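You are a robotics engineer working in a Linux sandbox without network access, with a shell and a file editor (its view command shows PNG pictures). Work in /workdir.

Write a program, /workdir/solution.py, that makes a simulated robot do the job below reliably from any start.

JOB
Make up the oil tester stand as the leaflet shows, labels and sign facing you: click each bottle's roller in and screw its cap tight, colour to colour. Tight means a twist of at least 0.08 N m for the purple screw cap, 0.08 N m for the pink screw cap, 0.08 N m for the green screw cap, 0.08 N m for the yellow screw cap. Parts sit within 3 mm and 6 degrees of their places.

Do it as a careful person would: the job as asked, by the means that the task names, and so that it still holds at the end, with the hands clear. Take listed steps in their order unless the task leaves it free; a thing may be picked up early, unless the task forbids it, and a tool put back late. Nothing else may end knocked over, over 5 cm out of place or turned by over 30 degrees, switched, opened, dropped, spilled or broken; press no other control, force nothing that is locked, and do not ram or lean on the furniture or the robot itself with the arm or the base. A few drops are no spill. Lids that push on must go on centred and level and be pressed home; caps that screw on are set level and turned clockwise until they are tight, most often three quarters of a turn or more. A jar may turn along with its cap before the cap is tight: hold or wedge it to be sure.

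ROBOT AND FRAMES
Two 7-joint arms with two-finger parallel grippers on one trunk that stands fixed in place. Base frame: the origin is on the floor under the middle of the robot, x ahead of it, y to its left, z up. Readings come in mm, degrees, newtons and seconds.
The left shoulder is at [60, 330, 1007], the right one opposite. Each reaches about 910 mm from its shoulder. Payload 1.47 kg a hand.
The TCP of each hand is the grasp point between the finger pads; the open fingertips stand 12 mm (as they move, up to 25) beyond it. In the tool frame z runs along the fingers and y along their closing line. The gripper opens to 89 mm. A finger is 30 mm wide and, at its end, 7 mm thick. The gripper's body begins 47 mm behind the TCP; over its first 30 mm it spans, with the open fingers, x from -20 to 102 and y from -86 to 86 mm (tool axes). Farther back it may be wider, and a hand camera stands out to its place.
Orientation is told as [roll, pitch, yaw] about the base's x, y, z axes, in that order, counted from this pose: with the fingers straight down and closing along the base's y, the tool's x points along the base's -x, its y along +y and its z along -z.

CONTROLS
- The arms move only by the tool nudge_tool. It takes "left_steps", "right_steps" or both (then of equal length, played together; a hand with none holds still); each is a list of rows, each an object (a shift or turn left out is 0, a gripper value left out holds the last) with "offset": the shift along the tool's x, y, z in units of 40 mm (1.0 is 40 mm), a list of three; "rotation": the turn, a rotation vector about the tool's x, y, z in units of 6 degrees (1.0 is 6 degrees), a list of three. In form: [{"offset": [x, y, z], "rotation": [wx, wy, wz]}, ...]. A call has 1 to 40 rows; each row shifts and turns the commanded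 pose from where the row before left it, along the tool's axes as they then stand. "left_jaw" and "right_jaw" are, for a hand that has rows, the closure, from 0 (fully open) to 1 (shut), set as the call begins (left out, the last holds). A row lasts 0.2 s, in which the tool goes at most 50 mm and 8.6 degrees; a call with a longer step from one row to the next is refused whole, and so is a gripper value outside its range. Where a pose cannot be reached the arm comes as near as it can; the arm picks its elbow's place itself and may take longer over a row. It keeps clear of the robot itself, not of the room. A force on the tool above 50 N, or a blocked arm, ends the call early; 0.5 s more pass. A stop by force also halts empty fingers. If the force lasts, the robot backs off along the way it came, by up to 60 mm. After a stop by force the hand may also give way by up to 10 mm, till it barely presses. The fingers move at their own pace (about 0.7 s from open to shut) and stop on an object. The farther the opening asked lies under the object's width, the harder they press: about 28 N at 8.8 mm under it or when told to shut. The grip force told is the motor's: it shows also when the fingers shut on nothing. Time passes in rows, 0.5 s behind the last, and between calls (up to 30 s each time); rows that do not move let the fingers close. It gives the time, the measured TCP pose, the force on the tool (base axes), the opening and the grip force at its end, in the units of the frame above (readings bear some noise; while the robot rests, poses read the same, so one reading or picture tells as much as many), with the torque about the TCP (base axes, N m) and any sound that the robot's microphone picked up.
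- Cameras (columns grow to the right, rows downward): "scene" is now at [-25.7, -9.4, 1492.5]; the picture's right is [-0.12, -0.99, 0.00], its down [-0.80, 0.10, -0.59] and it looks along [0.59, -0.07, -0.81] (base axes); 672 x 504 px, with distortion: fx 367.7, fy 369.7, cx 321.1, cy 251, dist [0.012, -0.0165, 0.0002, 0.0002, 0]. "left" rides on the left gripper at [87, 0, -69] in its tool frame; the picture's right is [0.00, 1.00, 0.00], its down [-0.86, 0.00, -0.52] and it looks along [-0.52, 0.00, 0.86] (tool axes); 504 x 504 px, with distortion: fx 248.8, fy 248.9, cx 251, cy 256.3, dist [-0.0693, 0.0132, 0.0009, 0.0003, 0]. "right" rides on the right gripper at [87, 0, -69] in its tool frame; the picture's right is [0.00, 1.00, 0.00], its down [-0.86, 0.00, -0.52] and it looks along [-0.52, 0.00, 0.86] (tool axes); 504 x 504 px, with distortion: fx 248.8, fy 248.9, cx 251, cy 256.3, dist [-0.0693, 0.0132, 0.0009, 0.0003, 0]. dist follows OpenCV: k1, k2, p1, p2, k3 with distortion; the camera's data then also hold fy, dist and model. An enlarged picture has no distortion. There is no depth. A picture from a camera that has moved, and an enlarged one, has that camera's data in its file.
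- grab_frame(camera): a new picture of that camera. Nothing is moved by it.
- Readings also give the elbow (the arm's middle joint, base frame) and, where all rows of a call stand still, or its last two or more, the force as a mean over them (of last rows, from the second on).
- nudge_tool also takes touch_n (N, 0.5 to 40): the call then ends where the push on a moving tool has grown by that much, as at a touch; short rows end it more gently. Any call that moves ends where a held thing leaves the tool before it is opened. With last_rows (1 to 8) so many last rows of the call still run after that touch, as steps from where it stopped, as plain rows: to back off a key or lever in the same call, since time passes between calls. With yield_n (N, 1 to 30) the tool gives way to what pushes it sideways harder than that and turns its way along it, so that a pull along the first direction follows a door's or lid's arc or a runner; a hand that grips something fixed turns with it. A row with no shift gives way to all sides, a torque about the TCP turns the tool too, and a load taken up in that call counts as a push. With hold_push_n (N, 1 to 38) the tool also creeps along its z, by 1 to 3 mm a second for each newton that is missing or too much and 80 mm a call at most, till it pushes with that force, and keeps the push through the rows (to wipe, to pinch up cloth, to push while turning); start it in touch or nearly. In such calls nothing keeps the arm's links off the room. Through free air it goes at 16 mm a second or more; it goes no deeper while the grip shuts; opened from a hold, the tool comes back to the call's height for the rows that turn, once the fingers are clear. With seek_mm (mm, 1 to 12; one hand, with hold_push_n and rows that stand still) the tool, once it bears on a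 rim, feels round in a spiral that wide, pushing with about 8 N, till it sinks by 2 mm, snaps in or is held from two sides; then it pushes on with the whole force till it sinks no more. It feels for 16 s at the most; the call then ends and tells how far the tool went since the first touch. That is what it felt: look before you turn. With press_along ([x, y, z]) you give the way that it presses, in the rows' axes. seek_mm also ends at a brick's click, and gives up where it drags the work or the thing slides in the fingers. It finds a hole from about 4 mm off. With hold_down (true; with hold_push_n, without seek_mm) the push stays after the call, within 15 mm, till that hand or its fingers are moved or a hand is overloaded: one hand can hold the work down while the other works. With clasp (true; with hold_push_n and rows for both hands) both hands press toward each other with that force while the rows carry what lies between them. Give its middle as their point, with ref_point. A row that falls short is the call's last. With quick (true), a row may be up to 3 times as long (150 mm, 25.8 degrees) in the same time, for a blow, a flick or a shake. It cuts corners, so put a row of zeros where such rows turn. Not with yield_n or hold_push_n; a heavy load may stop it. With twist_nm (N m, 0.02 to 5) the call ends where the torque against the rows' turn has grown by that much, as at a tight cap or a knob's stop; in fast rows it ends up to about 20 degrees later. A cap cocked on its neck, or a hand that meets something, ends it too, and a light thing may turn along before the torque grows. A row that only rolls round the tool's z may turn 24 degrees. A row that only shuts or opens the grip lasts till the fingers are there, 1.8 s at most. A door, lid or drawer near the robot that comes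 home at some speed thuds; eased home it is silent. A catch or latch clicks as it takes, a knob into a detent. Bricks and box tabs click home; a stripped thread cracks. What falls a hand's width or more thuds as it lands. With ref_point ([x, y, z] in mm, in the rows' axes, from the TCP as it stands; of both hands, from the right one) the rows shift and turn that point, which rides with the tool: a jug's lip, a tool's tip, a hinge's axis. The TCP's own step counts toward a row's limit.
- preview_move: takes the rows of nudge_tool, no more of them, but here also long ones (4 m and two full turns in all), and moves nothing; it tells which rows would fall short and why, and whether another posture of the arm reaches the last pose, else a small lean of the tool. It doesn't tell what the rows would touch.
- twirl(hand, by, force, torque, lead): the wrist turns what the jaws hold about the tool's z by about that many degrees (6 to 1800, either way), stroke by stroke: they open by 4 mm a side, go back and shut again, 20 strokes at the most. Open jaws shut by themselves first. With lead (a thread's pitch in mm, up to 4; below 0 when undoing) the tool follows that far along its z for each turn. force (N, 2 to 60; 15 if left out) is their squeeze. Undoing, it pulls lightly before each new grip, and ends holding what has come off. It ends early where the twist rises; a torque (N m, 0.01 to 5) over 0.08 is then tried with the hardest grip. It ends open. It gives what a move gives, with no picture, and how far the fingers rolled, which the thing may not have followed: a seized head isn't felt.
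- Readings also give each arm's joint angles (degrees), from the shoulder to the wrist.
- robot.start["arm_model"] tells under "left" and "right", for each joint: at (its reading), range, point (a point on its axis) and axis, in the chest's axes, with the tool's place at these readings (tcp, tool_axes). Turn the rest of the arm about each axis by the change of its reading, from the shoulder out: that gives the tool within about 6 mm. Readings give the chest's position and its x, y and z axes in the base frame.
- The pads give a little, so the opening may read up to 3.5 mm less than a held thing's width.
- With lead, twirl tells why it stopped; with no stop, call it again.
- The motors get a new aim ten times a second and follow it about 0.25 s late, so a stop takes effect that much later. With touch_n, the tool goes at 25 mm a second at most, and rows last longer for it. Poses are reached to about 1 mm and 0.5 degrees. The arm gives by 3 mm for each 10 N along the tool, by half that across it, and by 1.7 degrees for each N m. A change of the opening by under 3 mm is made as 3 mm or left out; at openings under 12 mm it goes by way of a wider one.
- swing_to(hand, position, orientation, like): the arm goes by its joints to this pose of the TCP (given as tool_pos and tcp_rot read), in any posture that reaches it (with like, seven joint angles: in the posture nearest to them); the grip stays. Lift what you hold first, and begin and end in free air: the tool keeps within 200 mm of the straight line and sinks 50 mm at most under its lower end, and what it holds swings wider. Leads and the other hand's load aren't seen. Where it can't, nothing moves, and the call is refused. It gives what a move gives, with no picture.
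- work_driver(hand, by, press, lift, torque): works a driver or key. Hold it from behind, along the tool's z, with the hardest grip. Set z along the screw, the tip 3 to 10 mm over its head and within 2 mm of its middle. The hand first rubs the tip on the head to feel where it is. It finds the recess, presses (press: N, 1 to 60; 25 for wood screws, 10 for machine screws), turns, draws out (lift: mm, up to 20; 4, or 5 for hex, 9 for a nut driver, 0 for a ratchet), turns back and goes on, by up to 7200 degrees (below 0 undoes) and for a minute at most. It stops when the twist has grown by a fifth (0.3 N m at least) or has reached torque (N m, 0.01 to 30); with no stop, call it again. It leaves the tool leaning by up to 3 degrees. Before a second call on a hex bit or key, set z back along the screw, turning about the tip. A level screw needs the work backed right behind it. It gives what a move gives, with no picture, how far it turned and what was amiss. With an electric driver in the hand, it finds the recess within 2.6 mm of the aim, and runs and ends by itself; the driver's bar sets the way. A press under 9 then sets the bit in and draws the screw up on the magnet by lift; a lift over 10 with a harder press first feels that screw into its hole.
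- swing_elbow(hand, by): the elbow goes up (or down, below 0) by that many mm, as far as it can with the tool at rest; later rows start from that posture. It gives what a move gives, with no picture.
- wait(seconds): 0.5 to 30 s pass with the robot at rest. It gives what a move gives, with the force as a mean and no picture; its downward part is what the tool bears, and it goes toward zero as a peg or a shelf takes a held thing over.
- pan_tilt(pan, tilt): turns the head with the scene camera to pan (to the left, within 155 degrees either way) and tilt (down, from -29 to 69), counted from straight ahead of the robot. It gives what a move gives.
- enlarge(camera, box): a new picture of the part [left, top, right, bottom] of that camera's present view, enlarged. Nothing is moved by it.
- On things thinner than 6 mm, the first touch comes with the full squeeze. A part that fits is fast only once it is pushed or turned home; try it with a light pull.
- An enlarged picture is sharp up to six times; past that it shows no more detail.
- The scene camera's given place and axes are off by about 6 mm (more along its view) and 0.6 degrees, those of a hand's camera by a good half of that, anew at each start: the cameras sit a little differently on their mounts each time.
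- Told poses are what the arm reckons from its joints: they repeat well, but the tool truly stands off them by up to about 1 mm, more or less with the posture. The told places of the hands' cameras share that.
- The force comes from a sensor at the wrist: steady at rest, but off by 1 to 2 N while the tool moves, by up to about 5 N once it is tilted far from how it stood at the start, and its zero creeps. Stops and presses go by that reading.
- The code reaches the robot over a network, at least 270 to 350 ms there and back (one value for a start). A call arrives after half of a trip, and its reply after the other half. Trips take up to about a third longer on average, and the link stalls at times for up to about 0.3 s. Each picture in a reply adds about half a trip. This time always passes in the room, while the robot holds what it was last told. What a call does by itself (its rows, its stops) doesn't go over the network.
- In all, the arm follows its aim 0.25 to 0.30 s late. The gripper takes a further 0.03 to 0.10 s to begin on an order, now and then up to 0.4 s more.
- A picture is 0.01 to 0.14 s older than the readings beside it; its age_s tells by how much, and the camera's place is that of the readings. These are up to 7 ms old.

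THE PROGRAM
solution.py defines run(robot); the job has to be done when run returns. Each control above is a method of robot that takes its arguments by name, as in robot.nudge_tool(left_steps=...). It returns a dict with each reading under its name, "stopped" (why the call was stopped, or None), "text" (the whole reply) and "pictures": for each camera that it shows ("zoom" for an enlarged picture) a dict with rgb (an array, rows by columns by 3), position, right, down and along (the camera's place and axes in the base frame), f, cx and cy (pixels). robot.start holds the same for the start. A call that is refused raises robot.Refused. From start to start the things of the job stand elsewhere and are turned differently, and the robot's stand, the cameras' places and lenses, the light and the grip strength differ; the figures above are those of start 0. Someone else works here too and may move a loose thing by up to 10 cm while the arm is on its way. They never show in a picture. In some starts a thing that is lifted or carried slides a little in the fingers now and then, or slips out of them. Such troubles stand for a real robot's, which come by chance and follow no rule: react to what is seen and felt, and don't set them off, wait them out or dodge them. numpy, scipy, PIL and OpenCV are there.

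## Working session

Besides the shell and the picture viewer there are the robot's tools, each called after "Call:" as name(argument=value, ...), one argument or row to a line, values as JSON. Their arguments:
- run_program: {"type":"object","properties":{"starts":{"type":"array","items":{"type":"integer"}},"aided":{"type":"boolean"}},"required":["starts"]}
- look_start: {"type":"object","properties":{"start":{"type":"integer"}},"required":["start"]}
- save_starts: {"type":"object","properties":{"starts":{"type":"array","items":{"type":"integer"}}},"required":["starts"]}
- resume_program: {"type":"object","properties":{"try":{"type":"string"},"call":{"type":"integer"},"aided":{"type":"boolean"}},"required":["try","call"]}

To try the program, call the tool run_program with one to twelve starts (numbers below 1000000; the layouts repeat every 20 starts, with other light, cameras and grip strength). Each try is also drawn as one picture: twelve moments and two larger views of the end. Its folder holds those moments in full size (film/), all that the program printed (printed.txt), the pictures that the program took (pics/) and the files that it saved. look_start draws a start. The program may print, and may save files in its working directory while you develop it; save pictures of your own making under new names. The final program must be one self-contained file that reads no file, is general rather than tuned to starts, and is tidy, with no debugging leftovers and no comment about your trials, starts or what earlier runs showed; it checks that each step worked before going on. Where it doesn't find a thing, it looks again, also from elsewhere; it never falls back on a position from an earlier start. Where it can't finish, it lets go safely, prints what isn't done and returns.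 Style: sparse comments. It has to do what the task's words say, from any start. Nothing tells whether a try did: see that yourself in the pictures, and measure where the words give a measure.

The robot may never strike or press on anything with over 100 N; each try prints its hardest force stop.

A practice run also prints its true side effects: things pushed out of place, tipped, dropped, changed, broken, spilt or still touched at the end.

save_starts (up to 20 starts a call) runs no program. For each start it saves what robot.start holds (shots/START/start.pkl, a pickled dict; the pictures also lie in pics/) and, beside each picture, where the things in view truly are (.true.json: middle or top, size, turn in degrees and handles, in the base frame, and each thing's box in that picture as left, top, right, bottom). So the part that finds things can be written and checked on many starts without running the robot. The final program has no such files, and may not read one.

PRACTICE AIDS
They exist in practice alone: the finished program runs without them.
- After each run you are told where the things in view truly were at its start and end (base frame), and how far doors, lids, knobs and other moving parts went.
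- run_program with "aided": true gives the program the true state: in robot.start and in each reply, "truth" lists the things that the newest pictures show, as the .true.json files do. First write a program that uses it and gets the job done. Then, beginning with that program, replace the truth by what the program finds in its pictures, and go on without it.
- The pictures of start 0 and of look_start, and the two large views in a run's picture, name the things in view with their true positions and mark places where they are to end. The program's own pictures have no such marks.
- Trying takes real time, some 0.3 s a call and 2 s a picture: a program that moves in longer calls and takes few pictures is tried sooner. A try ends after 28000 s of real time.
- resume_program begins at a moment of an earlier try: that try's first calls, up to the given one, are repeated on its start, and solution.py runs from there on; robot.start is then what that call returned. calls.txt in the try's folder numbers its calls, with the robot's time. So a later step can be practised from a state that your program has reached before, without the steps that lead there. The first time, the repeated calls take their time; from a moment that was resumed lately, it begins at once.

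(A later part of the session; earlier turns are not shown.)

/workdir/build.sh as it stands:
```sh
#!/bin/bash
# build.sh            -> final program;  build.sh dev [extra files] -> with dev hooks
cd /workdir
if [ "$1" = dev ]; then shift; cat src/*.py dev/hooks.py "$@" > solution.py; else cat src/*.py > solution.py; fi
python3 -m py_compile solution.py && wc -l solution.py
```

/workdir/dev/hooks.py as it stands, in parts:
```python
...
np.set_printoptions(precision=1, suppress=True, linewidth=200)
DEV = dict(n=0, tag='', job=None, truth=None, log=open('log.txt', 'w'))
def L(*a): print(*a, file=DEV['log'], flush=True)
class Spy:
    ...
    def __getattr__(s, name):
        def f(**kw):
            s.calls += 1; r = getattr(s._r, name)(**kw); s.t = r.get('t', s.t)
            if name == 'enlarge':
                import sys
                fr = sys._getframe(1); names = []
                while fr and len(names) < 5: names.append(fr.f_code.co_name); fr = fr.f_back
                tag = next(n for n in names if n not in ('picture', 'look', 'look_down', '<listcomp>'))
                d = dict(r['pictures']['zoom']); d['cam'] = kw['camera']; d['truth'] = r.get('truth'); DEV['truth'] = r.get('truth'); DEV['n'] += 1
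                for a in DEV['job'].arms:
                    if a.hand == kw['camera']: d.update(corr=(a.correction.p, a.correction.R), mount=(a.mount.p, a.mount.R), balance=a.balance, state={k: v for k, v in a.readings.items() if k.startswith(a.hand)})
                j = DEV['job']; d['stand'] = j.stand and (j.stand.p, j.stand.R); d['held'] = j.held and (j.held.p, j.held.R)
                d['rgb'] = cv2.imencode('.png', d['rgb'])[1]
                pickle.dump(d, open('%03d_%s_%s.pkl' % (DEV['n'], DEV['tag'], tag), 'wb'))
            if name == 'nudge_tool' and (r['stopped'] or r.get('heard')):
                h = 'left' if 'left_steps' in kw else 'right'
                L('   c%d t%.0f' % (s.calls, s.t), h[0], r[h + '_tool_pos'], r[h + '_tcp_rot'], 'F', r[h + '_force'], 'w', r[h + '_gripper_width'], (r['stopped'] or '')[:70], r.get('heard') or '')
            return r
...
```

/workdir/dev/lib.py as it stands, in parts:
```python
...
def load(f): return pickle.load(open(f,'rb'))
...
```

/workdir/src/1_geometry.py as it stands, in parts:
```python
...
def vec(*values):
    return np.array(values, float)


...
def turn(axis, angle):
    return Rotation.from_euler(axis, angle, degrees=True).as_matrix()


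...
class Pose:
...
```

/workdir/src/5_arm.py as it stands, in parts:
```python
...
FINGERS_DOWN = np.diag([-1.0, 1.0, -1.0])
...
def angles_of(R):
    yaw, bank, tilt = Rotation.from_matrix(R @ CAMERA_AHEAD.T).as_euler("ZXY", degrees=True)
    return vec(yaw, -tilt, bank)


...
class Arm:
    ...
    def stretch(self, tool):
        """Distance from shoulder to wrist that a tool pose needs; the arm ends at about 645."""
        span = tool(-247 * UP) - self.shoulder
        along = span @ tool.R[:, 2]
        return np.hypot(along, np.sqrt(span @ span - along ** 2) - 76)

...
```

Call:
run_program(
  starts=[0,2,8,9,13,16],
  aided=true,
)

```text
start 0: the program ran to its end; ended at 1676 s after 838 calls; force stops 0; side effects: none; picture: runs/031_start0/film.png
truly, at the start (base frame, mm): calm blend bottle middle [732.0, -200.0, 787.0], turned -76.0 degrees; love blend bottle middle [735.0, -275.0, 787.0], turned -112.0 degrees; luck blend bottle middle [732.0, 220.0, 787.0], turned -99.0 degrees; joy blend bottle middle [735.0, 295.0, 787.0], turned -63.0 degrees; oil sign middle [809.0, 255.0, 813.0], turned -90.0 degrees; scent strip holder middle [802.0, -235.0, 788.0], turned 0.0 degrees; purple roller middle [602.0, 225.0, 764.0], turned 0.0 degrees; purple screw cap middle [665.0, -270.0, 766.0], turned 0.0 degrees; pink roller middle [602.0, -260.0, 764.0], turned 0.0 degrees; pink screw cap middle [665.0, 220.0, 766.0], turned 0.0 degrees; green roller middle [602.0, -205.0, 764.0], turned 0.0 degrees; green screw cap middle [665.0, 290.0, 766.0], turned 0.0 degrees; yellow roller middle [602.0, 280.0, 764.0], turned 0.0 degrees; yellow screw cap middle [665.0, -200.0, 766.0], turned 0.0 degrees; door middle [0.0, -672.0, 999.0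], turned to 0.0 degrees (shut 0.0, open 100.0)
truly, at the end (base frame, mm): calm blend bottle middle [722.0, 124.0, 797.0], turned -92.0 degrees; love blend bottle middle [721.0, 66.0, 797.0], turned -92.0 degrees; luck blend bottle middle [722.0, 8.0, 797.0], turned -90.0 degrees; joy blend bottle middle [721.0, -50.0, 797.0], turned -92.0 degrees; oil sign middle [777.0, 37.0, 825.0], turned -90.0 degrees; scent strip holder middle [735.0, -110.0, 804.0], turned 74.0 degrees; purple roller middle [722.0, 124.0, 839.0], turned -20.0 degrees; purple screw cap middle [722.0, 124.0, 839.0], turned 77.0 degrees; pink roller middle [721.0, 66.0, 839.0], turned 30.0 degrees; pink screw cap middle [721.0, 66.0, 839.0], turned 36.0 degrees; green roller middle [722.0, 8.0, 839.0], turned 3.0 degrees; green screw cap middle [666.0, 283.0, 766.0], turned 1.0 degrees; yellow roller middle [721.0, -50.0, 839.0], turned -32.0 degrees; yellow screw cap middle [721.0, -50.0, 839.0], turned 81.0 degrees; moon t-shirt middle [785.0, 531.0, 775.0], its own corners (two of the hem, then the upper outer ends) [[810.0, 471.0, 741.0], [763.0, 522.0, 741.0], [797.0, 635.0, 742.0], [825.0, 555.0, 741.0]], the middle of its top edge [806.0, 547.0, 817.0], 17% lying open; oil work board middle [703.0, 10.0, 753.0], turned -90.0 degrees
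truly, parts that move: door turns from 0 (shut) to 100 (open) degrees: 0 at the start, 0 to 0 on the way, 0 at the end
[green-cap c497 p88: the left arm can't reach] [green-cap c524 p91: the left arm can't reach] [green-cap c551 p94: the left arm can't reach] [green-cap c578 p97: the left arm can't reach] [green-cap c605 p100: the left arm can't reach] [green-cap c629 p103: the left arm can't reach] [green-cap c653 p106: the left arm can't reach] [green-cap c680 p109: the left arm can't reach] Not done: the green cap; the left arm can't reach.
end t1676 calls 838 pics 128 real 813

start 2: the program ran to its end; ended at 1860 s after 974 calls; force stops 0; side effects: none; picture: runs/031_start2/film.png
truly, at the start (base frame, mm): calm blend bottle middle [732.0, -200.0, 787.0], turned -76.0 degrees; love blend bottle middle [735.0, -275.0, 787.0], turned -112.0 degrees; luck blend bottle middle [732.0, 220.0, 787.0], turned -99.0 degrees; joy blend bottle middle [735.0, 295.0, 787.0], turned -63.0 degrees; oil sign middle [809.0, 255.0, 813.0], turned -90.0 degrees; scent strip holder middle [802.0, -235.0, 788.0], turned 0.0 degrees; purple roller middle [602.0, 225.0, 764.0], turned 0.0 degrees; purple screw cap middle [665.0, -270.0, 766.0], turned 0.0 degrees; pink roller middle [602.0, -260.0, 764.0], turned 0.0 degrees; pink screw cap middle [665.0, 220.0, 766.0], turned 0.0 degrees; green roller middle [602.0, -205.0, 764.0], turned 0.0 degrees; green screw cap middle [665.0, 290.0, 766.0], turned 0.0 degrees; yellow roller middle [602.0, 280.0, 764.0], turned 0.0 degrees; yellow screw cap middle [665.0, -200.0, 766.0], turned 0.0 degrees
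truly, at the end (base frame, mm): calm blend bottle middle [720.0, 125.0, 797.0], turned -90.0 degrees; love blend bottle middle [720.0, 66.0, 797.0], turned -92.0 degrees; luck blend bottle middle [719.0, 8.0, 797.0], turned -90.0 degrees; joy blend bottle middle [720.0, -50.0, 797.0], turned -92.0 degrees; oil sign middle [789.0, 255.0, 765.0], turned -90.0 degrees; scent strip holder middle [802.0, -235.0, 788.0], turned 0.0 degrees; purple roller middle [720.0, 125.0, 839.0], turned -17.0 degrees; purple screw cap middle [667.0, -271.0, 766.0], turned 1.0 degrees; pink screw cap middle [720.0, 66.0, 839.0], turned 36.0 degrees; green screw cap middle [665.0, 290.0, 766.0], turned 0.0 degrees; yellow roller middle [720.0, -50.0, 839.0], turned -32.0 degrees; yellow screw cap middle [720.0, -50.0, 839.0], turned 81.0 degrees; moon t-shirt middle [785.0, 531.0, 775.0], its own corners (two of the hem, then the upper outer ends) [[810.0, 471.0, 741.0], [763.0, 522.0, 741.0], [797.0, 635.0, 742.0], [825.0, 555.0, 741.0]], the middle of its top edge [806.0, 547.0, 817.0], 17% lying open; oil work board middle [702.0, 10.0, 753.0], turned -90.0 degrees; tester stand middle [738.0, 9.0, 764.0], turned -90.0 degrees
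[green-roller c228 p57: the right arm can't reach] [green-roller c239 p60: stopped in row 7 (right hand): the arm was bl] [green-roller c249 p63: stopped in row 7 (right hand): the arm was bl] [green-roller c259 p66: stopped in row 7 (right hand): the arm was bl] [green-roller c269 p69: stopped in row 7 (right hand): the arm was bl] [green-roller c279 p72: stopped in row 8 (right hand): the arm was bl] [green-roller c305 p82: it isn't to be seen] [green-roller c330 p92: it isn't to be seen] Not done: the green roller; it isn't to be seen.
[purple-cap c382 p103: the right arm can't reach] [purple-cap c408 p108: the right arm can't reach] [purple-cap c437 p113: the right arm can't reach] [purple-cap c467 p118: the right arm can't reach] [purple-cap c489 p123: the right arm can't reach] [purple-cap c517 p128: the right arm can't reach] [purple-cap c547 p133: the right arm can't reach] [purple-cap c577 p138: the right arm can't reach] Not done: the purple cap; the right arm can't reach.
Not done: the green cap; the green roller isn't in.
[holder c732 p151: stopped in row 7 (right hand): the arm was bl] [holder c737 p152: stopped in row 7 (right hand): the arm was bl] [holder c742 p153: stopped in row 7 (right hand): the arm was bl] [holder c747 p154: stopped in row 7 (right hand): the arm was bl] [holder c752 p155: stopped in row 7 (right hand): the arm was bl] [holder c757 p156: stopped in row 7 (right hand): the arm was bl] [holder c762 p157: stopped in row 7 (right hand): the arm was bl] [holder c767 p158: stopped in row 8 (right hand): the arm was bl] Not done: the holder; stopped in row 8 (right hand): the arm was blocked (forearm on something outside); the commanded pose is now the measured one.
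[sign c785 p161: stopped in row 8 (right hand): the arm was bl] [sign c820 p171: it isn't to be seen] [sign c845 p181: it isn't to be seen] [sign c870 p191: it isn't to be seen] [sign c895 p201: it isn't to be seen] [sign c922 p212: it isn't to be seen] [sign c947 p222: it isn't to be seen] [sign c972 p232: it isn't to be seen] Not done: the sign; it isn't to be seen.
end t1860 calls 974 pics 232 real 843

start 8: the program ran to its end; ended at 2019 s after 1053 calls; force stops 0; side effects: none; picture: runs/031_start8/film.png
truly, at the start (base frame, mm): calm blend bottle middle [732.0, -200.0, 787.0], turned -76.0 degrees; love blend bottle middle [735.0, -275.0, 787.0], turned -112.0 degrees; luck blend bottle middle [732.0, 220.0, 787.0], turned -99.0 degrees; joy blend bottle middle [735.0, 295.0, 787.0], turned -63.0 degrees; oil sign middle [809.0, 255.0, 813.0], turned -90.0 degrees; scent strip holder middle [802.0, -235.0, 788.0], turned 0.0 degrees; purple roller middle [602.0, 225.0, 764.0], turned 0.0 degrees; purple screw cap middle [665.0, -270.0, 766.0], turned 0.0 degrees; pink roller middle [602.0, -260.0, 764.0], turned 0.0 degrees; pink screw cap middle [665.0, 220.0, 766.0], turned 0.0 degrees; green roller middle [602.0, -205.0, 764.0], turned 0.0 degrees; green screw cap middle [665.0, 290.0, 766.0], turned 0.0 degrees; yellow roller middle [602.0, 280.0, 764.0], turned 0.0 degrees; yellow screw cap middle [665.0, -200.0, 766.0], turned 0.0 degrees; door middle [0.0, -672.0, 999.0], turned to 0.0 degrees (shut 0.0, open 100.0)
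truly, at the end (base frame, mm): calm blend bottle middle [719.0, 125.0, 797.0], turned -90.0 degrees; love blend bottle middle [720.0, 67.0, 797.0], turned -92.0 degrees; luck blend bottle middle [720.0, 9.0, 797.0], turned -90.0 degrees; joy blend bottle middle [720.0, -49.0, 797.0], turned -92.0 degrees; oil sign middle [789.0, 251.0, 765.0], turned -90.0 degrees; scent strip holder middle [802.0, -235.0, 788.0], turned 0.0 degrees; purple roller middle [719.0, 125.0, 839.0], turned -17.0 degrees; purple screw cap middle [725.0, -279.0, 766.0], turned 1.0 degrees; pink roller middle [720.0, 67.0, 839.0], turned 29.0 degrees; pink screw cap middle [720.0, 67.0, 839.0], turned 36.0 degrees; green roller middle [720.0, 9.0, 839.0], turned 27.0 degrees; green screw cap middle [665.0, 290.0, 766.0], turned 0.0 degrees; yellow roller middle [720.0, -49.0, 839.0], turned -32.0 degrees; yellow screw cap middle [720.0, -49.0, 839.0], turned 80.0 degrees; moon t-shirt middle [785.0, 531.0, 775.0], its own corners (two of the hem, then the upper outer ends) [[810.0, 471.0, 741.0], [763.0, 522.0, 741.0], [797.0, 635.0, 742.0], [825.0, 555.0, 741.0]], the middle of its top edge [806.0, 547.0, 817.0], 17% lying open; oil work board middle [702.0, 10.0, 753.0], turned -90.0 degrees
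truly, parts that move: door turns from 0 (shut) to 100 (open) degrees: 0 at the start, 0 to 0 on the way, 0 at the end
[purple-bottle c99 p28: it won't go in] [green-roller c311 p72: the right arm can't reach] [green-roller c322 p75: stopped in row 7 (right hand): the arm was bl] [green-roller c332 p78: stopped in row 7 (right hand): the arm was bl] [green-roller c342 p81: stopped in row 7 (right hand): the arm was bl] [green-roller c352 p84: stopped in row 7 (right hand): the arm was bl] [green-roller c362 p87: stopped in row 8 (right hand): the arm was bl] [green-roller c387 p97: it isn't to be seen] [green-roller c412 p107: it isn't to be seen] Not done: the green roller; it isn't to be seen.
[purple-cap c464 p118: the right arm can't reach] [purple-cap c492 p123: the right arm can't reach] [purple-cap c516 p126: the grip missed] [purple-cap c538 p131: the right arm can't reach] [purple-cap c568 p136: the right arm can't reach] [purple-cap c596 p141: the right arm can't reach] [purple-cap c623 p146: the right arm can't reach] [purple-cap c651 p151: the right arm can't reach] Not done: the purple cap; the right arm can't reach.
Not done: the green cap; the green roller isn't in.
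[holder c814 p165: stopped in row 7 (right hand): the arm was bl] [holder c819 p166: stopped in row 7 (right hand): the arm was bl] [holder c824 p167: stopped in row 7 (right hand): the arm was bl] [holder c829 p168: stopped in row 7 (right hand): the arm was bl] [holder c834 p169: stopped in row 7 (right hand): the arm was bl] [holder c839 p170: stopped in row 7 (right hand): the arm was bl] [holder c844 p171: stopped in row 7 (right hand): the arm was bl] [holder c849 p172: stopped in row 7 (right hand): the arm was bl] Not done: the holder; stopped in row 7 (right hand): the arm was blocked (forearm on something outside); the commanded pose is now the measured one.
[sign c868 p175: stopped in row 8 (right hand): the arm was bl] [sign c901 p185: it isn't to be seen] [sign c926 p195: it isn't to be seen] [sign c951 p205: it isn't to be seen] [sign c976 p215: it isn't to be seen] [sign c1001 p225: it isn't to be seen] [sign c1026 p235: it isn't to be seen] [sign c1051 p245: it isn't to be seen] Not done: the sign; it isn't to be seen.
end t2019 calls 1053 pics 245 real 906

start 9: the program ran to its end; ended at 1533 s after 797 calls; force stops 0; side effects: none; picture: runs/031_start9/film.png
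truly, at the start (base frame, mm): calm blend bottle middle [732.0, -200.0, 787.0], turned -76.0 degrees; love blend bottle middle [735.0, -275.0, 787.0], turned -112.0 degrees; luck blend bottle middle [732.0, 220.0, 787.0], turned -99.0 degrees; joy blend bottle middle [735.0, 295.0, 787.0], turned -63.0 degrees; oil sign middle [809.0, 255.0, 813.0], turned -90.0 degrees; scent strip holder middle [802.0, -235.0, 788.0], turned 0.0 degrees; purple roller middle [602.0, 225.0, 764.0], turned 0.0 degrees; purple screw cap middle [665.0, -270.0, 766.0], turned 0.0 degrees; pink roller middle [602.0, -260.0, 764.0], turned 0.0 degrees; pink screw cap middle [665.0, 220.0, 766.0], turned 0.0 degrees; green roller middle [602.0, -205.0, 764.0], turned 0.0 degrees; green screw cap middle [665.0, 290.0, 766.0], turned 0.0 degrees; yellow roller middle [602.0, 280.0, 764.0], turned 0.0 degrees; yellow screw cap middle [665.0, -200.0, 766.0], turned 0.0 degrees; oil work board middle [702.0, 10.0, 753.0], turned -90.0 degrees; tester stand middle [737.0, 10.0, 764.0], turned -90.0 degrees
truly, at the end (base frame, mm): calm blend bottle middle [719.0, 126.0, 797.0], turned -90.0 degrees; love blend bottle middle [719.0, 67.0, 797.0], turned -92.0 degrees; luck blend bottle middle [719.0, 9.0, 797.0], turned -90.0 degrees; joy blend bottle middle [614.0, 99.0, 762.0], turned 0.0 degrees; oil sign middle [775.0, 39.0, 825.0], turned -90.0 degrees; scent strip holder middle [732.0, -107.0, 804.0], turned 75.0 degrees; purple roller middle [719.0, 126.0, 839.0], turned -17.0 degrees; purple screw cap middle [670.0, -267.0, 766.0], turned 0.0 degrees; pink roller middle [719.0, 67.0, 839.0], turned 29.0 degrees; pink screw cap middle [719.0, 67.0, 839.0], turned 36.0 degrees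; green roller middle [719.0, 9.0, 839.0], turned 27.0 degrees; green screw cap middle [633.0, 297.0, 766.0], turned 16.0 degrees; yellow roller middle [602.0, 280.0, 764.0], turned 0.0 degrees; yellow screw cap middle [665.0, -200.0, 766.0], turned 0.0 degrees; moon t-shirt middle [785.0, 531.0, 775.0], its own corners (two of the hem, then the upper outer ends) [[810.0, 471.0, 741.0], [763.0, 522.0, 741.0], [797.0, 635.0, 742.0], [825.0, 555.0, 741.0]], the middle of its top edge [806.0, 547.0, 817.0], 17% lying open; oil work board middle [702.0, 10.0, 753.0], turned -90.0 degrees
[yellow-bottle c153 p40: stopped in row 5 (left hand): the held thing ] [yellow-bottle c182 p46: the left arm can't reach] [yellow-bottle c193 p49: the left arm can't reach] [yellow-bottle c204 p52: the left arm can't reach] [yellow-bottle c215 p55: the left arm can't reach] [yellow-bottle c226 p58: the left arm can't reach] [yellow-bottle c237 p61: the left arm can't reach] Not done: the yellow bottle; the left arm can't reach.
[green-roller c324 p78: the right arm can't reach] [green-roller c335 p81: stopped in row 7 (right hand): the arm was bl] [green-roller c345 p84: stopped in row 7 (right hand): the arm was bl] [green-roller c355 p87: stopped in row 7 (right hand): the arm was bl] [green-roller c366 p90: stopped in row 7 (right hand): the arm was bl] [green-roller c376 p93: stopped in row 7 (right hand): the arm was bl] [green-roller c386 p96: stopped in row 7 (right hand): the arm was bl] [green-roller c396 p99: stopped in row 7 (right hand): the arm was bl] Not done: the green roller; stopped in row 7 (right hand): the arm was blocked (forearm on something outside); the commanded pose is now the measured one.
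Not done: the yellow roller; the yellow bottle isn't in.
[purple-cap c416 p104: the right arm can't reach] [purple-cap c445 p109: the right arm can't reach] [purple-cap c469 p114: the right arm can't reach] [purple-cap c499 p119: the right arm can't reach] [purple-cap c527 p124: the right arm can't reach] [purple-cap c554 p129: the right arm can't reach] [purple-cap c584 p134: the right arm can't reach] [purple-cap c611 p139: the right arm can't reach] Not done: the purple cap; the right arm can't reach.
Not done: the green cap; the green roller isn't in.
Not done: the yellow cap; the yellow roller isn't in.
[sign c743 p155: stopped in row 9 (left hand): the held thing ] [sign c757 p158: the grip missed] end t1532 calls 797 pics 164 real 694

start 13: the program ran to its end; ended at 1860 s after 991 calls; force stops 0; side effects: pressed on panel door leaf with the arm or base; picture: runs/031_start13/film.png
truly, at the start (base frame, mm): calm blend bottle middle [732.0, -200.0, 787.0], turned -76.0 degrees; love blend bottle middle [735.0, -275.0, 787.0], turned -112.0 degrees; luck blend bottle middle [732.0, 220.0, 787.0], turned -99.0 degrees; joy blend bottle middle [735.0, 295.0, 787.0], turned -63.0 degrees; oil sign middle [809.0, 255.0, 813.0], turned -90.0 degrees; scent strip holder middle [802.0, -235.0, 788.0], turned 0.0 degrees; purple roller middle [602.0, 225.0, 764.0], turned 0.0 degrees; purple screw cap middle [665.0, -270.0, 766.0], turned 0.0 degrees; pink roller middle [602.0, -260.0, 764.0], turned 0.0 degrees; pink screw cap middle [665.0, 220.0, 766.0], turned 0.0 degrees; green roller middle [602.0, -205.0, 764.0], turned 0.0 degrees; green screw cap middle [665.0, 290.0, 766.0], turned 0.0 degrees; yellow roller middle [602.0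, 280.0, 764.0], turned 0.0 degrees; yellow screw cap middle [665.0, -200.0, 766.0], turned 0.0 degrees; oil work board middle [702.0, 10.0, 753.0], turned -90.0 degrees
truly, at the end (base frame, mm): calm blend bottle middle [719.0, 125.0, 797.0], turned -90.0 degrees; love blend bottle middle [720.0, 67.0, 797.0], turned -92.0 degrees; luck blend bottle middle [720.0, 9.0, 797.0], turned -90.0 degrees; joy blend bottle middle [720.0, -49.0, 797.0], turned -92.0 degrees; oil sign middle [789.0, 255.0, 765.0], turned -90.0 degrees; scent strip holder middle [802.0, -235.0, 788.0], turned 0.0 degrees; purple roller middle [719.0, 125.0, 839.0], turned -40.0 degrees; purple screw cap middle [668.0, -272.0, 766.0], turned 0.0 degrees; pink roller middle [720.0, 67.0, 839.0], turned 29.0 degrees; pink screw cap middle [720.0, 67.0, 839.0], turned 36.0 degrees; green roller middle [720.0, 9.0, 839.0], turned 27.0 degrees; green screw cap middle [665.0, 290.0, 766.0], turned 0.0 degrees; yellow roller middle [720.0, -49.0, 839.0], turned -32.0 degrees; yellow screw cap middle [720.0, -49.0, 839.0], turned 81.0 degrees; moon t-shirt middle [785.0, 531.0, 775.0], its own corners (two of the hem, then the upper outer ends) [[810.0, 471.0, 741.0], [763.0, 522.0, 741.0], [797.0, 635.0, 742.0], [825.0, 555.0, 741.0]], the middle of its top edge [806.0, 547.0, 817.0], 17% lying open; oil work board middle [702.0, 10.0, 753.0], turned -90.0 degrees
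[green-roller c242 p59: the right arm can't reach] [green-roller c253 p62: stopped in row 7 (right hand): the arm was bl] [green-roller c263 p65: stopped in row 7 (right hand): the arm was bl] [green-roller c273 p68: stopped in row 7 (right hand): the arm was bl] [green-roller c283 p71: stopped in row 7 (right hand): the arm was bl] [green-roller c293 p74: stopped in row 7 (right hand): the arm was bl] [green-roller c319 p84: it isn't to be seen] [green-roller c344 p94: it isn't to be seen] Not done: the green roller; it isn't to be seen.
[purple-cap c393 p105: the right arm can't reach] [purple-cap c422 p110: the right arm can't reach] [purple-cap c448 p115: the right arm can't reach] [purple-cap c476 p120: the right arm can't reach] [purple-cap c506 p125: the right arm can't reach] [purple-cap c533 p130: the right arm can't reach] [purple-cap c560 p135: the right arm can't reach] [purple-cap c588 p140: the right arm can't reach] Not done: the purple cap; the right arm can't reach.
Not done: the green cap; the green roller isn't in.
[holder c765 p156: stopped in row 7 (right hand): the arm was bl] [holder c770 p157: stopped in row 7 (right hand): the arm was bl] [holder c775 p158: stopped in row 7 (right hand): the arm was bl] [holder c780 p159: stopped in row 7 (right hand): the arm was bl] [holder c785 p160: stopped in row 7 (right hand): the arm was bl] [holder c790 p161: stopped in row 7 (right hand): the arm was bl] [holder c795 p162: stopped in row 7 (right hand): the arm was bl] [holder c801 p163: stopped in row 7 (right hand): the arm was bl] Not done: the holder; stopped in row 7 (right hand): the arm was blocked (forearm on something outside); the commanded pose is now the measured one.
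[sign c820 p166: stopped in row 6 (right hand): the arm was bl] [sign c839 p169: stopped in row 8 (right hand): the arm was bl] [sign c864 p179: it isn't to be seen] [sign c889 p189: it isn't to be seen] [sign c914 p199: it isn't to be seen] [sign c939 p209: it isn't to be seen] [sign c964 p219: it isn't to be seen] [sign c989 p229: it isn't to be seen] Not done: the sign; it isn't to be seen.
end t1860 calls 991 pics 229 real 825

start 16: the program ran to its end; ended at 1832 s after 951 calls; force stops 0; side effects: none; picture: runs/031_start16/film.png
truly, at the start (base frame, mm): calm blend bottle middle [732.0, -200.0, 787.0], turned -76.0 degrees; love blend bottle middle [735.0, -275.0, 787.0], turned -112.0 degrees; luck blend bottle middle [732.0, 220.0, 787.0], turned -99.0 degrees; joy blend bottle middle [735.0, 295.0, 787.0], turned -63.0 degrees; oil sign middle [809.0, 255.0, 813.0], turned -90.0 degrees; scent strip holder middle [802.0, -235.0, 788.0], turned 0.0 degrees; purple roller middle [602.0, 225.0, 764.0], turned 0.0 degrees; purple screw cap middle [665.0, -270.0, 766.0], turned 0.0 degrees; pink roller middle [602.0, -260.0, 764.0], turned 0.0 degrees; pink screw cap middle [665.0, 220.0, 766.0], turned 0.0 degrees; green roller middle [602.0, -205.0, 764.0], turned 0.0 degrees; green screw cap middle [665.0, 290.0, 766.0], turned 0.0 degrees; yellow roller middle [602.0, 280.0, 764.0], turned 0.0 degrees; yellow screw cap middle [665.0, -200.0, 766.0], turned 0.0 degrees; oil work board middle [702.0, 10.0, 753.0], turned -90.0 degrees; tester stand middle [737.0, 10.0, 764.0], turned -90.0 degrees
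truly, at the end (base frame, mm): calm blend bottle middle [720.0, 124.0, 797.0], turned -90.0 degrees; love blend bottle middle [720.0, 66.0, 797.0], turned -92.0 degrees; luck blend bottle middle [721.0, 8.0, 797.0], turned -90.0 degrees; joy blend bottle middle [720.0, -50.0, 797.0], turned -92.0 degrees; oil sign middle [788.0, 256.0, 765.0], turned -90.0 degrees; scent strip holder middle [802.0, -235.0, 788.0], turned 0.0 degrees; purple roller middle [720.0, 124.0, 839.0], turned -17.0 degrees; purple screw cap middle [671.0, -272.0, 766.0], turned 1.0 degrees; pink roller middle [720.0, 66.0, 839.0], turned 29.0 degrees; pink screw cap middle [720.0, 66.0, 839.0], turned 36.0 degrees; green roller middle [721.0, 8.0, 839.0], turned 27.0 degrees; green screw cap middle [666.0, 290.0, 766.0], turned 0.0 degrees; yellow roller middle [720.0, -50.0, 839.0], turned -33.0 degrees; yellow screw cap middle [720.0, -50.0, 839.0], turned 81.0 degrees; moon t-shirt middle [785.0, 531.0, 775.0], its own corners (two of the hem, then the upper outer ends) [[810.0, 471.0, 741.0], [763.0, 522.0, 741.0], [797.0, 635.0, 742.0], [825.0, 555.0, 741.0]], the middle of its top edge [806.0, 547.0, 817.0], 17% lying open; oil work board middle [702.0, 10.0, 753.0], turned -90.0 degrees
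[green-roller c234 p56: the right arm can't reach] [green-roller c245 p59: stopped in row 7 (right hand): the arm was bl] [green-roller c255 p62: stopped in row 7 (right hand): the arm was bl] [green-roller c265 p65: stopped in row 7 (right hand): the arm was bl] [green-roller c276 p68: stopped in row 7 (right hand): the arm was bl] [green-roller c286 p71: stopped in row 7 (right hand): the arm was bl] [green-roller c296 p74: stopped in row 8 (right hand): the arm was bl] [green-roller c321 p84: it isn't to be seen] Not done: the green roller; it isn't to be seen.
[purple-cap c374 p95: the right arm can't reach] [purple-cap c401 p100: the right arm can't reach] [purple-cap c427 p105: the right arm can't reach] [purple-cap c456 p110: the right arm can't reach] [purple-cap c486 p115: the right arm can't reach] [purple-cap c516 p120: the right arm can't reach] [purple-cap c544 p125: the right arm can't reach] [purple-cap c574 p130: the right arm can't reach] Not done: the purple cap; the right arm can't reach.
Not done: the green cap; the green roller isn't in.
[holder c755 p147: stopped in row 6 (right hand): the arm was bl] [holder c760 p148: stopped in row 7 (right hand): the arm was bl] [holder c765 p149: stopped in row 7 (right hand): the arm was bl] [holder c770 p150: stopped in row 7 (right hand): the arm was bl] [holder c775 p151: stopped in row 7 (right hand): the arm was bl] [holder c780 p152: stopped in row 7 (right hand): the arm was bl] [holder c785 p153: stopped in row 7 (right hand): the arm was bl] [holder c790 p154: stopped in row 7 (right hand): the arm was bl] Not done: the holder; stopped in row 7 (right hand): the arm was blocked (forearm on something outside); the commanded pose is now the measured one.
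[sign c810 p157: stopped in row 5 (right hand): the arm was bl] [sign c829 p160: stopped in row 7 (right hand): the arm was bl] [sign c839 p163: stopped in row 7 (right hand): the arm was bl] [sign c849 p166: stopped in row 8 (right hand): the arm was bl] [sign c874 p176: it isn't to be seen] [sign c899 p186: it isn't to be seen] [sign c924 p196: it isn't to be seen] [sign c949 p206: it isn't to be seen] Not done: the sign; it isn't to be seen.
end t1832 calls 951 pics 206 real 826
```

```bash
cd /workdir; ls runs/031_start2 | grep -v pkl; grep -v survey runs/031_start2/log.txt | cut -c1-200 | awk '/== green roller/{f=1} f' | head -30; sed -n 205,240p runs/031_start2/calls.txt | cut -c1-260
```

```text
calls.txt
film
film.png
log.txt
pics
printed.txt
solution.py
== green roller t 353.9
  locate c202 p54 P[ 603.  -204.9  753.5] yaw0.0 axis[ 0.   0.  57.3] 
  choose c202 p54 plan right h18.5 pick[ 0. 15.] place[27.2 15. ] spot[720.1   8.9 827.8] open24 
  pinpoint c204 p55 P[ 602.5 -205.1  753.5] yaw0.0 axis[ 0.   0.  57.3] 
  is_there c204 p55 True 
  follow_slide c216 p56 P[659.9 -21.3 863.7] yaw26.9 axis[-0.   0.4 57.3] exp P[659.9 -21.3 863.7] yaw26.9 axis[-0.   0.4 57.3]
  pinpoint c217 p57 P[719.2   9.3 759.8] yaw0.3 axis[ 0.   0.  57.3] 
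  sight_place c217 p57 [719.2   9.3 827.8] 
   c223 t396 r [720.0, 9.7, 868.5] [0.0, 15.0, -152.8] F [-0.1, -0.5, 0.8] w 14.8 stopped in row 11 (right hand): the force on the tool changed by as mu 
  seat c223 p57 None rest [0.3 0.1 0.1]
   c224 t399 r [719.7, 9.5, 867.4] [0.0, 15.3, -152.9] F [-0.1, 0.0, 1.5] w 14.8 stopped in row 13 (right hand): the force on the tool changed by as mu snap
  click c225 p57 None 
  fit SETBACK the right arm can't reach
   c239 t427 r [553.9, -258.2, 946.1] [-0.4, 31.3, -179.8] F [0.2, -1.0, 1.0] w 88.8 stopped in row 7 (right hand): the arm was blocked (forearm on somethi 
  locate SETBACK stopped in row 7 (right hand): the arm was blocked (forearm on something outside); the commanded pose is now the measured one
  fit SETBACK stopped in row 7 (right hand): the arm was blocked (forearm on something outside); the commanded pose is now the measured one
   c249 t445 r [554.9, -260.3, 944.8] [0.3, 31.3, -179.7] F [0.4, -1.2, 0.8] w 88.8 stopped in row 7 (right hand): the arm was blocked (forearm on somethi 
  locate SETBACK stopped in row 7 (right hand): the arm was blocked (forearm on something outside); the commanded pose is now the measured one
  fit SETBACK stopped in row 7 (right hand): the arm was blocked (forearm on something outside); the commanded pose is now the measured one
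   c259 t464 r [554.5, -259.6, 945.7] [-0.1, 31.4, -179.3] F [0.0, -3.7, 0.8] w 88.8 stopped in row 7 (right hand): the arm was blocked (forearm on somethi 
  locate SETBACK stopped in row 7 (right hand): the arm was blocked (forearm on something outside); the commanded pose is now the measured one
  fit SETBACK stopped in row 7 (right hand): the arm was blocked (forearm on something outside); the commanded pose is now the measured one
   c269 t483 r [554.5, -262.7, 944.7] [-0.4, 31.1, -179.6] F [0.4, -1.0, 0.9] w 88.8 stopped in row 7 (right hand): the arm was blocked (forearm on somethi 
  locate SETBACK stopped in row 7 (right hand): the arm was blocked (forearm on something outside); the commanded pose is now the measured one
  fit SETBACK stopped in row 7 (right hand): the arm was blocked (forearm on something outside); the commanded pose is now the measured one
   c279 t501 r [554.7, -286.9, 947.3] [0.1, 31.2, -179.3] F [0.5, -1.1, 0.4] w 88.8 stopped in row 8 (right hand): the arm was blocked; the commanded pose 
  locate SETBACK stopped in row 8 (right hand): the arm was blocked; the commanded pose is now the measured one
  fit SETBACK stopped in row 8 (right hand): the arm was blocked; the commanded pose is now the measured one
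  locate SETBACK it isn't to be seen
  fit SETBACK it isn't to be seen
205 366.6 s nudge_tool
206 367.9 s nudge_tool
207 369.2 s nudge_tool
208 370.5 s nudge_tool
209 372.6 s nudge_tool
210 373.9 s nudge_tool
211 375.2 s nudge_tool
212 376.5 s nudge_tool
213 378.4 s nudge_tool
214 380.1 s nudge_tool
215 383.8 s nudge_tool
216 384.2 s enlarge
217 384.7 s enlarge
218 387.4 s nudge_tool
219 388.6 s nudge_tool
220 389.9 s nudge_tool
221 391.2 s nudge_tool
222 392.5 s nudge_tool
223 395.6 s nudge_tool
224 399.1 s nudge_tool
225 400.4 s nudge_tool
226 402.5 s nudge_tool
227 403.6 s nudge_tool
228 404.6 s nudge_tool
229 406.8 s nudge_tool
230 408.0 s nudge_tool
231 411.5 s nudge_tool
232 414.4 s nudge_tool
233 414.7 s enlarge
234 417.4 s nudge_tool
235 417.8 s enlarge
236 420.4 s nudge_tool
237 423.4 s nudge_tool
238 423.8 s enlarge
239 426.8 s nudge_tool
240 428.7 s nudge_tool
```

View /workdir/runs/031_start13/film.png

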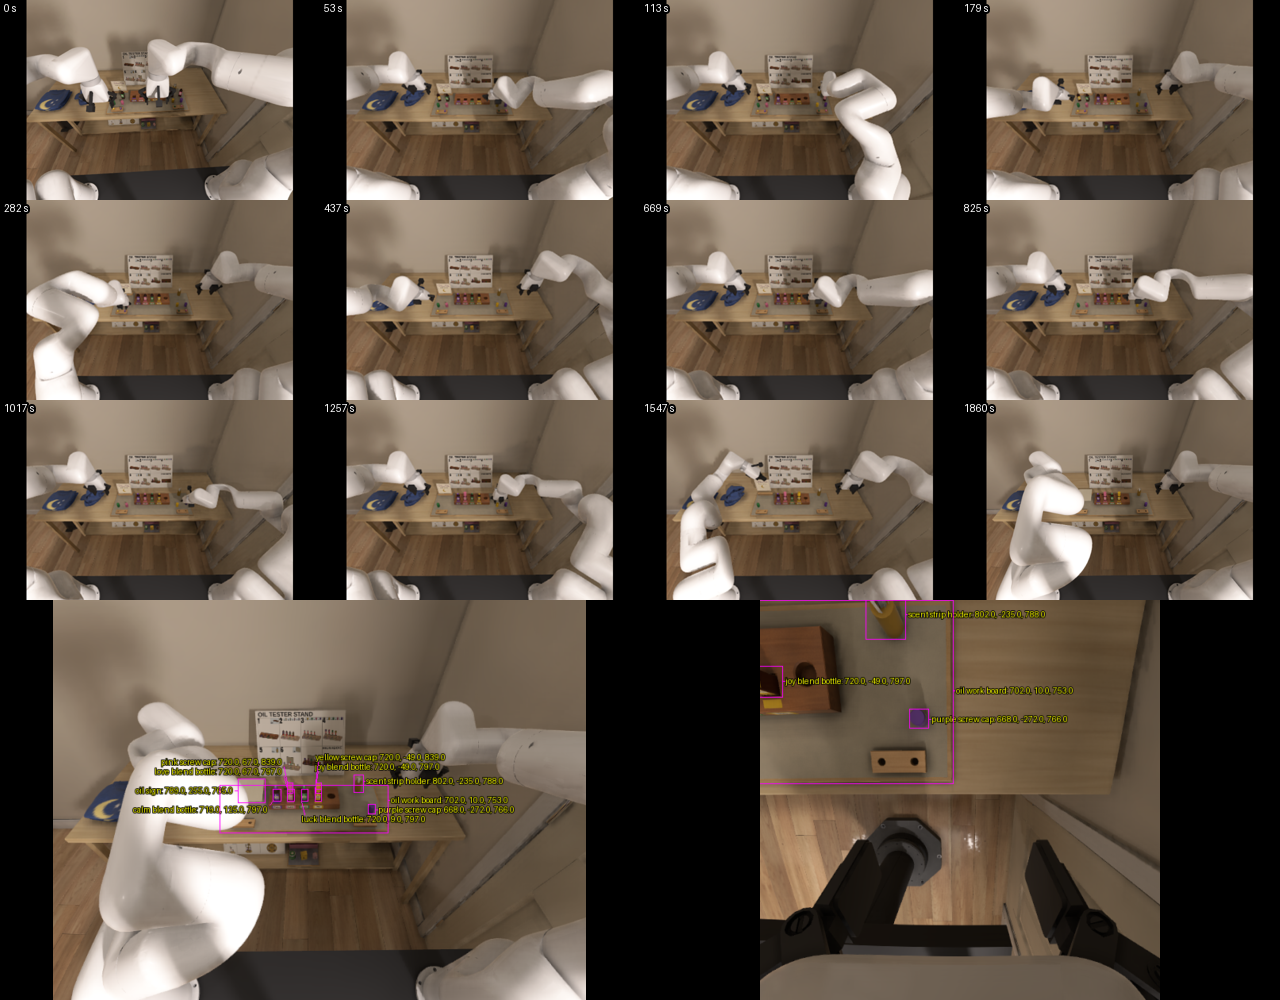

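```bash
cd /workdir; python3 - <<'E'
s=open('dev/hooks.py').read()
s=s.replace("log=open('log.txt', 'w'))","log=open('log.txt', 'w'), moves=open('moves.txt', 'w'))")
s=s.replace("""            if name == 'nudge_tool' and (r['stopped']""","""            if name in ('nudge_tool', 'swing_to', 'swing_elbow'):
                import sys
                fr = sys._getframe(1); names = []
                while fr and len(names) < 7: names.append(fr.f_code.co_name); fr = fr.f_back
                for a in DEV['job'].arms:
                    h = a.hand
                    if h + '_steps' in kw or kw.get('hand') == h:
                        T = Pose(r[h + '_tool_pos'], turn('xyz', r[h + '_tcp_rot']) @ FINGERS_DOWN); I = lambda x: vec(*x).round().astype(int)
                        print('c%d' % s.calls, h[0], DEV['tag'], '<'.join(n for n in names if n not in ('w', 'push', 'attempt', 'run')), T.p, I(angles_of(T.R)), 'S%.0f' % a.stretch(T), 'J', I(r[h + '_joint angles']), 'E', I(r[h + '_elbow']), 'w', r[h + '_gripper_width'], file=DEV['moves'], flush=True)
            if name == 'nudge_tool' and (r['stopped']""")
open('dev/hooks.py','w').write(s)
E
./build.sh dev; python3 - <<'E'
import pickle,glob,numpy as np
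np.set_printoptions(precision=0,suppress=True,linewidth=200)
for f in sorted(glob.glob('/workdir/runs/031_start2/*.pkl'))[5:64]:
    d=pickle.load(open(f,'rb'))
    if d['cam']=='right': s=d['state'];print(f.split('/')[-1][:-4],np.array(s['right_tool_pos']),np.array(s['right_joint angles']),np.array(s['right_elbow']))
d=pickle.load(open(glob.glob('/workdir/shots/*/start.pkl')[0],'rb'))
print(d['arm_model']['right'])
E
```

```text
1402 solution.py
009__calibrate [639. -10. 888.] [ 27.  27.   5. 103. -40.  28.  63.] [ 219. -244. 1244.]
010__calibrate [639. -10. 888.] [ 27.  27.   5. 103. -40.  28.  63.] [ 219. -244. 1244.]
011__calibrate [639. -10. 888.] [ 27.  27.   5. 103. -40.  28.  63.] [ 219. -244. 1244.]
012__calibrate [639. -10. 888.] [ 27.  27.   5. 103. -40.  28.  63.] [ 219. -244. 1244.]
013__measure_stand [598. -39. 929.] [ 25.  15.   6. 114. -38.  29.  61.] [ 172. -271. 1277.]
014__survey [ 555. -139.  944.] [ 18.  -2.   4. 133. -32.  22.  50.] [ 101. -312. 1301.]
015__survey [ 555. -299.  944.] [ 14.  -9. -11. 144. -13.  14.  14.] [  68. -339. 1304.]
016_purple-bottle_survey [ 555. -139.  944.] [ 16.  -2.   6. 133. -32.  22.  49.] [ 101. -312. 1301.]
017_purple-bottle_survey [ 555. -299.  945.] [ 12.  -9. -10. 144. -12.  14.  14.] [  68. -337. 1304.]
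018_purple-bottle_take [ 696. -211.  901.] [ 12.  22.  -1. 112.  13.  15. -17.] [ 215. -299. 1259.]
019_purple-bottle_check_hold [681. 125. 871.] [ 56.  54. -25.  66.  -1.  39.  45.] [ 228. -124. 1140.]
020_purple-bottle_sight_place [681. 125. 871.] [ 56.  54. -25.  66.  -1.  39.  45.] [ 228. -124. 1140.]
021_purple-bottle_inspect [680. 128. 917.] [ 55.  51. -24.  63.  -2.  44.  44.] [ 226. -131. 1153.]
022_pink-bottle_survey [ 555. -139.  945.] [ 64.  -2. -41. 133. -34.  23.  50.] [ 104. -319. 1301.]
023_pink-bottle_survey [ 555. -299.  946.] [ 58. -15. -56. 141. -38.  19.  33.] [  72. -392. 1298.]
024_pink-bottle_take [ 700. -262.  902.] [ 50.  30. -45. 111.  14.  20.  20.] [ 203. -215. 1241.]
025_pink-bottle_check_hold [681.  67. 872.] [ 64.  50. -38.  81.  14.  32.  32.] [ 201. -120. 1164.]
026_pink-bottle_sight_place [681.  67. 872.] [ 64.  50. -38.  81.  14.  32.  32.] [ 201. -120. 1164.]
027_pink-bottle_inspect [680.  68. 916.] [ 63.  46. -38.  80.  11.  36.  33.] [ 197. -131. 1181.]
047_pink-roller_survey [ 554. -138.  944.] [ 58.  -2. -36. 133. -34.  23.  51.] [ 104. -317. 1301.]
048_pink-roller_survey [ 554. -299.  945.] [ 53. -13. -51. 142. -35.  18.  30.] [  72. -383. 1300.]
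049_pink-roller_take [ 540. -258.  912.] [ 64.  -5. -55. 136. -14.  31.  20.] [ 100. -345. 1302.]
050_pink-roller_check_hold [666.  35. 902.] [ 52.  42. -30.  78.  26.  49. -14.] [ 222. -164. 1194.]
051_pink-roller_sight_place [666.  35. 902.] [ 52.  42. -30.  78.  26.  49. -14.] [ 222. -164. 1194.]
052_pink-roller_inspect [665.  36. 927.] [ 50.  40. -28.  76.  22.  51. -12.] [ 222. -173. 1201.]
053_green-roller_survey [ 555. -138.  945.] [ 91.  -4. -68. 132. -38.  24.  53.] [ 109. -327. 1301.]
054_green-roller_survey [ 556. -298.  946.] [ 74. -25. -71. 139. -57.  27.  45.] [  79. -446. 1281.]
055_green-roller_take [ 537. -204.  912.] [107. -17. -89. 130. -34.  40.  40.] [ 135. -395. 1288.]
056_green-roller_check_hold [661. -21. 903.] [ 167.  -49. -121.   84.  -51.   58.   27.] [ 303. -341. 1178.]
057_green-roller_sight_place [661. -21. 903.] [ 167.  -49. -121.   84.  -51.   58.   27.] [ 303. -341. 1178.]
060_green-roller_survey [ 553. -138.  944.] [123. -64. -76. 128. -92.  76.  78.] [ 243. -519. 1146.]
063_green-roller_survey [ 555. -140.  944.] [122. -61. -78. 128. -90.  73.  78.] [ 236. -516. 1159.]
{'at': [43.11, -8.49, -13.8, 110.72, -2.08, 77.58, -150.12], 'range': [[-175.0, 175.0], [-116.0, 118.0], [-175.0, 175.0], [-3.0, 181.0], [-175.0, 175.0], [-95.0, 178.0], [-175.0, 175.0]], 'point': [[60.0, -330.0, 0.0], [60.0, -330.0, 0.0], [28.4, -359.6, 289.8], [73.8, -334.3, 297.3], [379.6, -161.7, 299.0], [379.6, -161.7, 299.0], [445.4, -123.8, 202.0]], 'axis': [[0.0, 0.0, 1.0], [-0.6834, 0.7301, 0.0], [-0.1078, -0.1009, 0.989], [-0.4914, 0.8702, 0.0352], [0.8465, 0.4867, -0.2158], [-0.4985, 0.8669, -0.0002], [-0.0004, -0.0005, -1.0]], 'slides': [False, False, False, False, False, False, False], 'tcp': [445.4, -123.9, 52.2], 'tool_axes': [[-1.0, -0.0004, 0.0004], [-0.0004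, 1.0, -0.0005], [-0.0004, -0.0005, -1.0]]}
```

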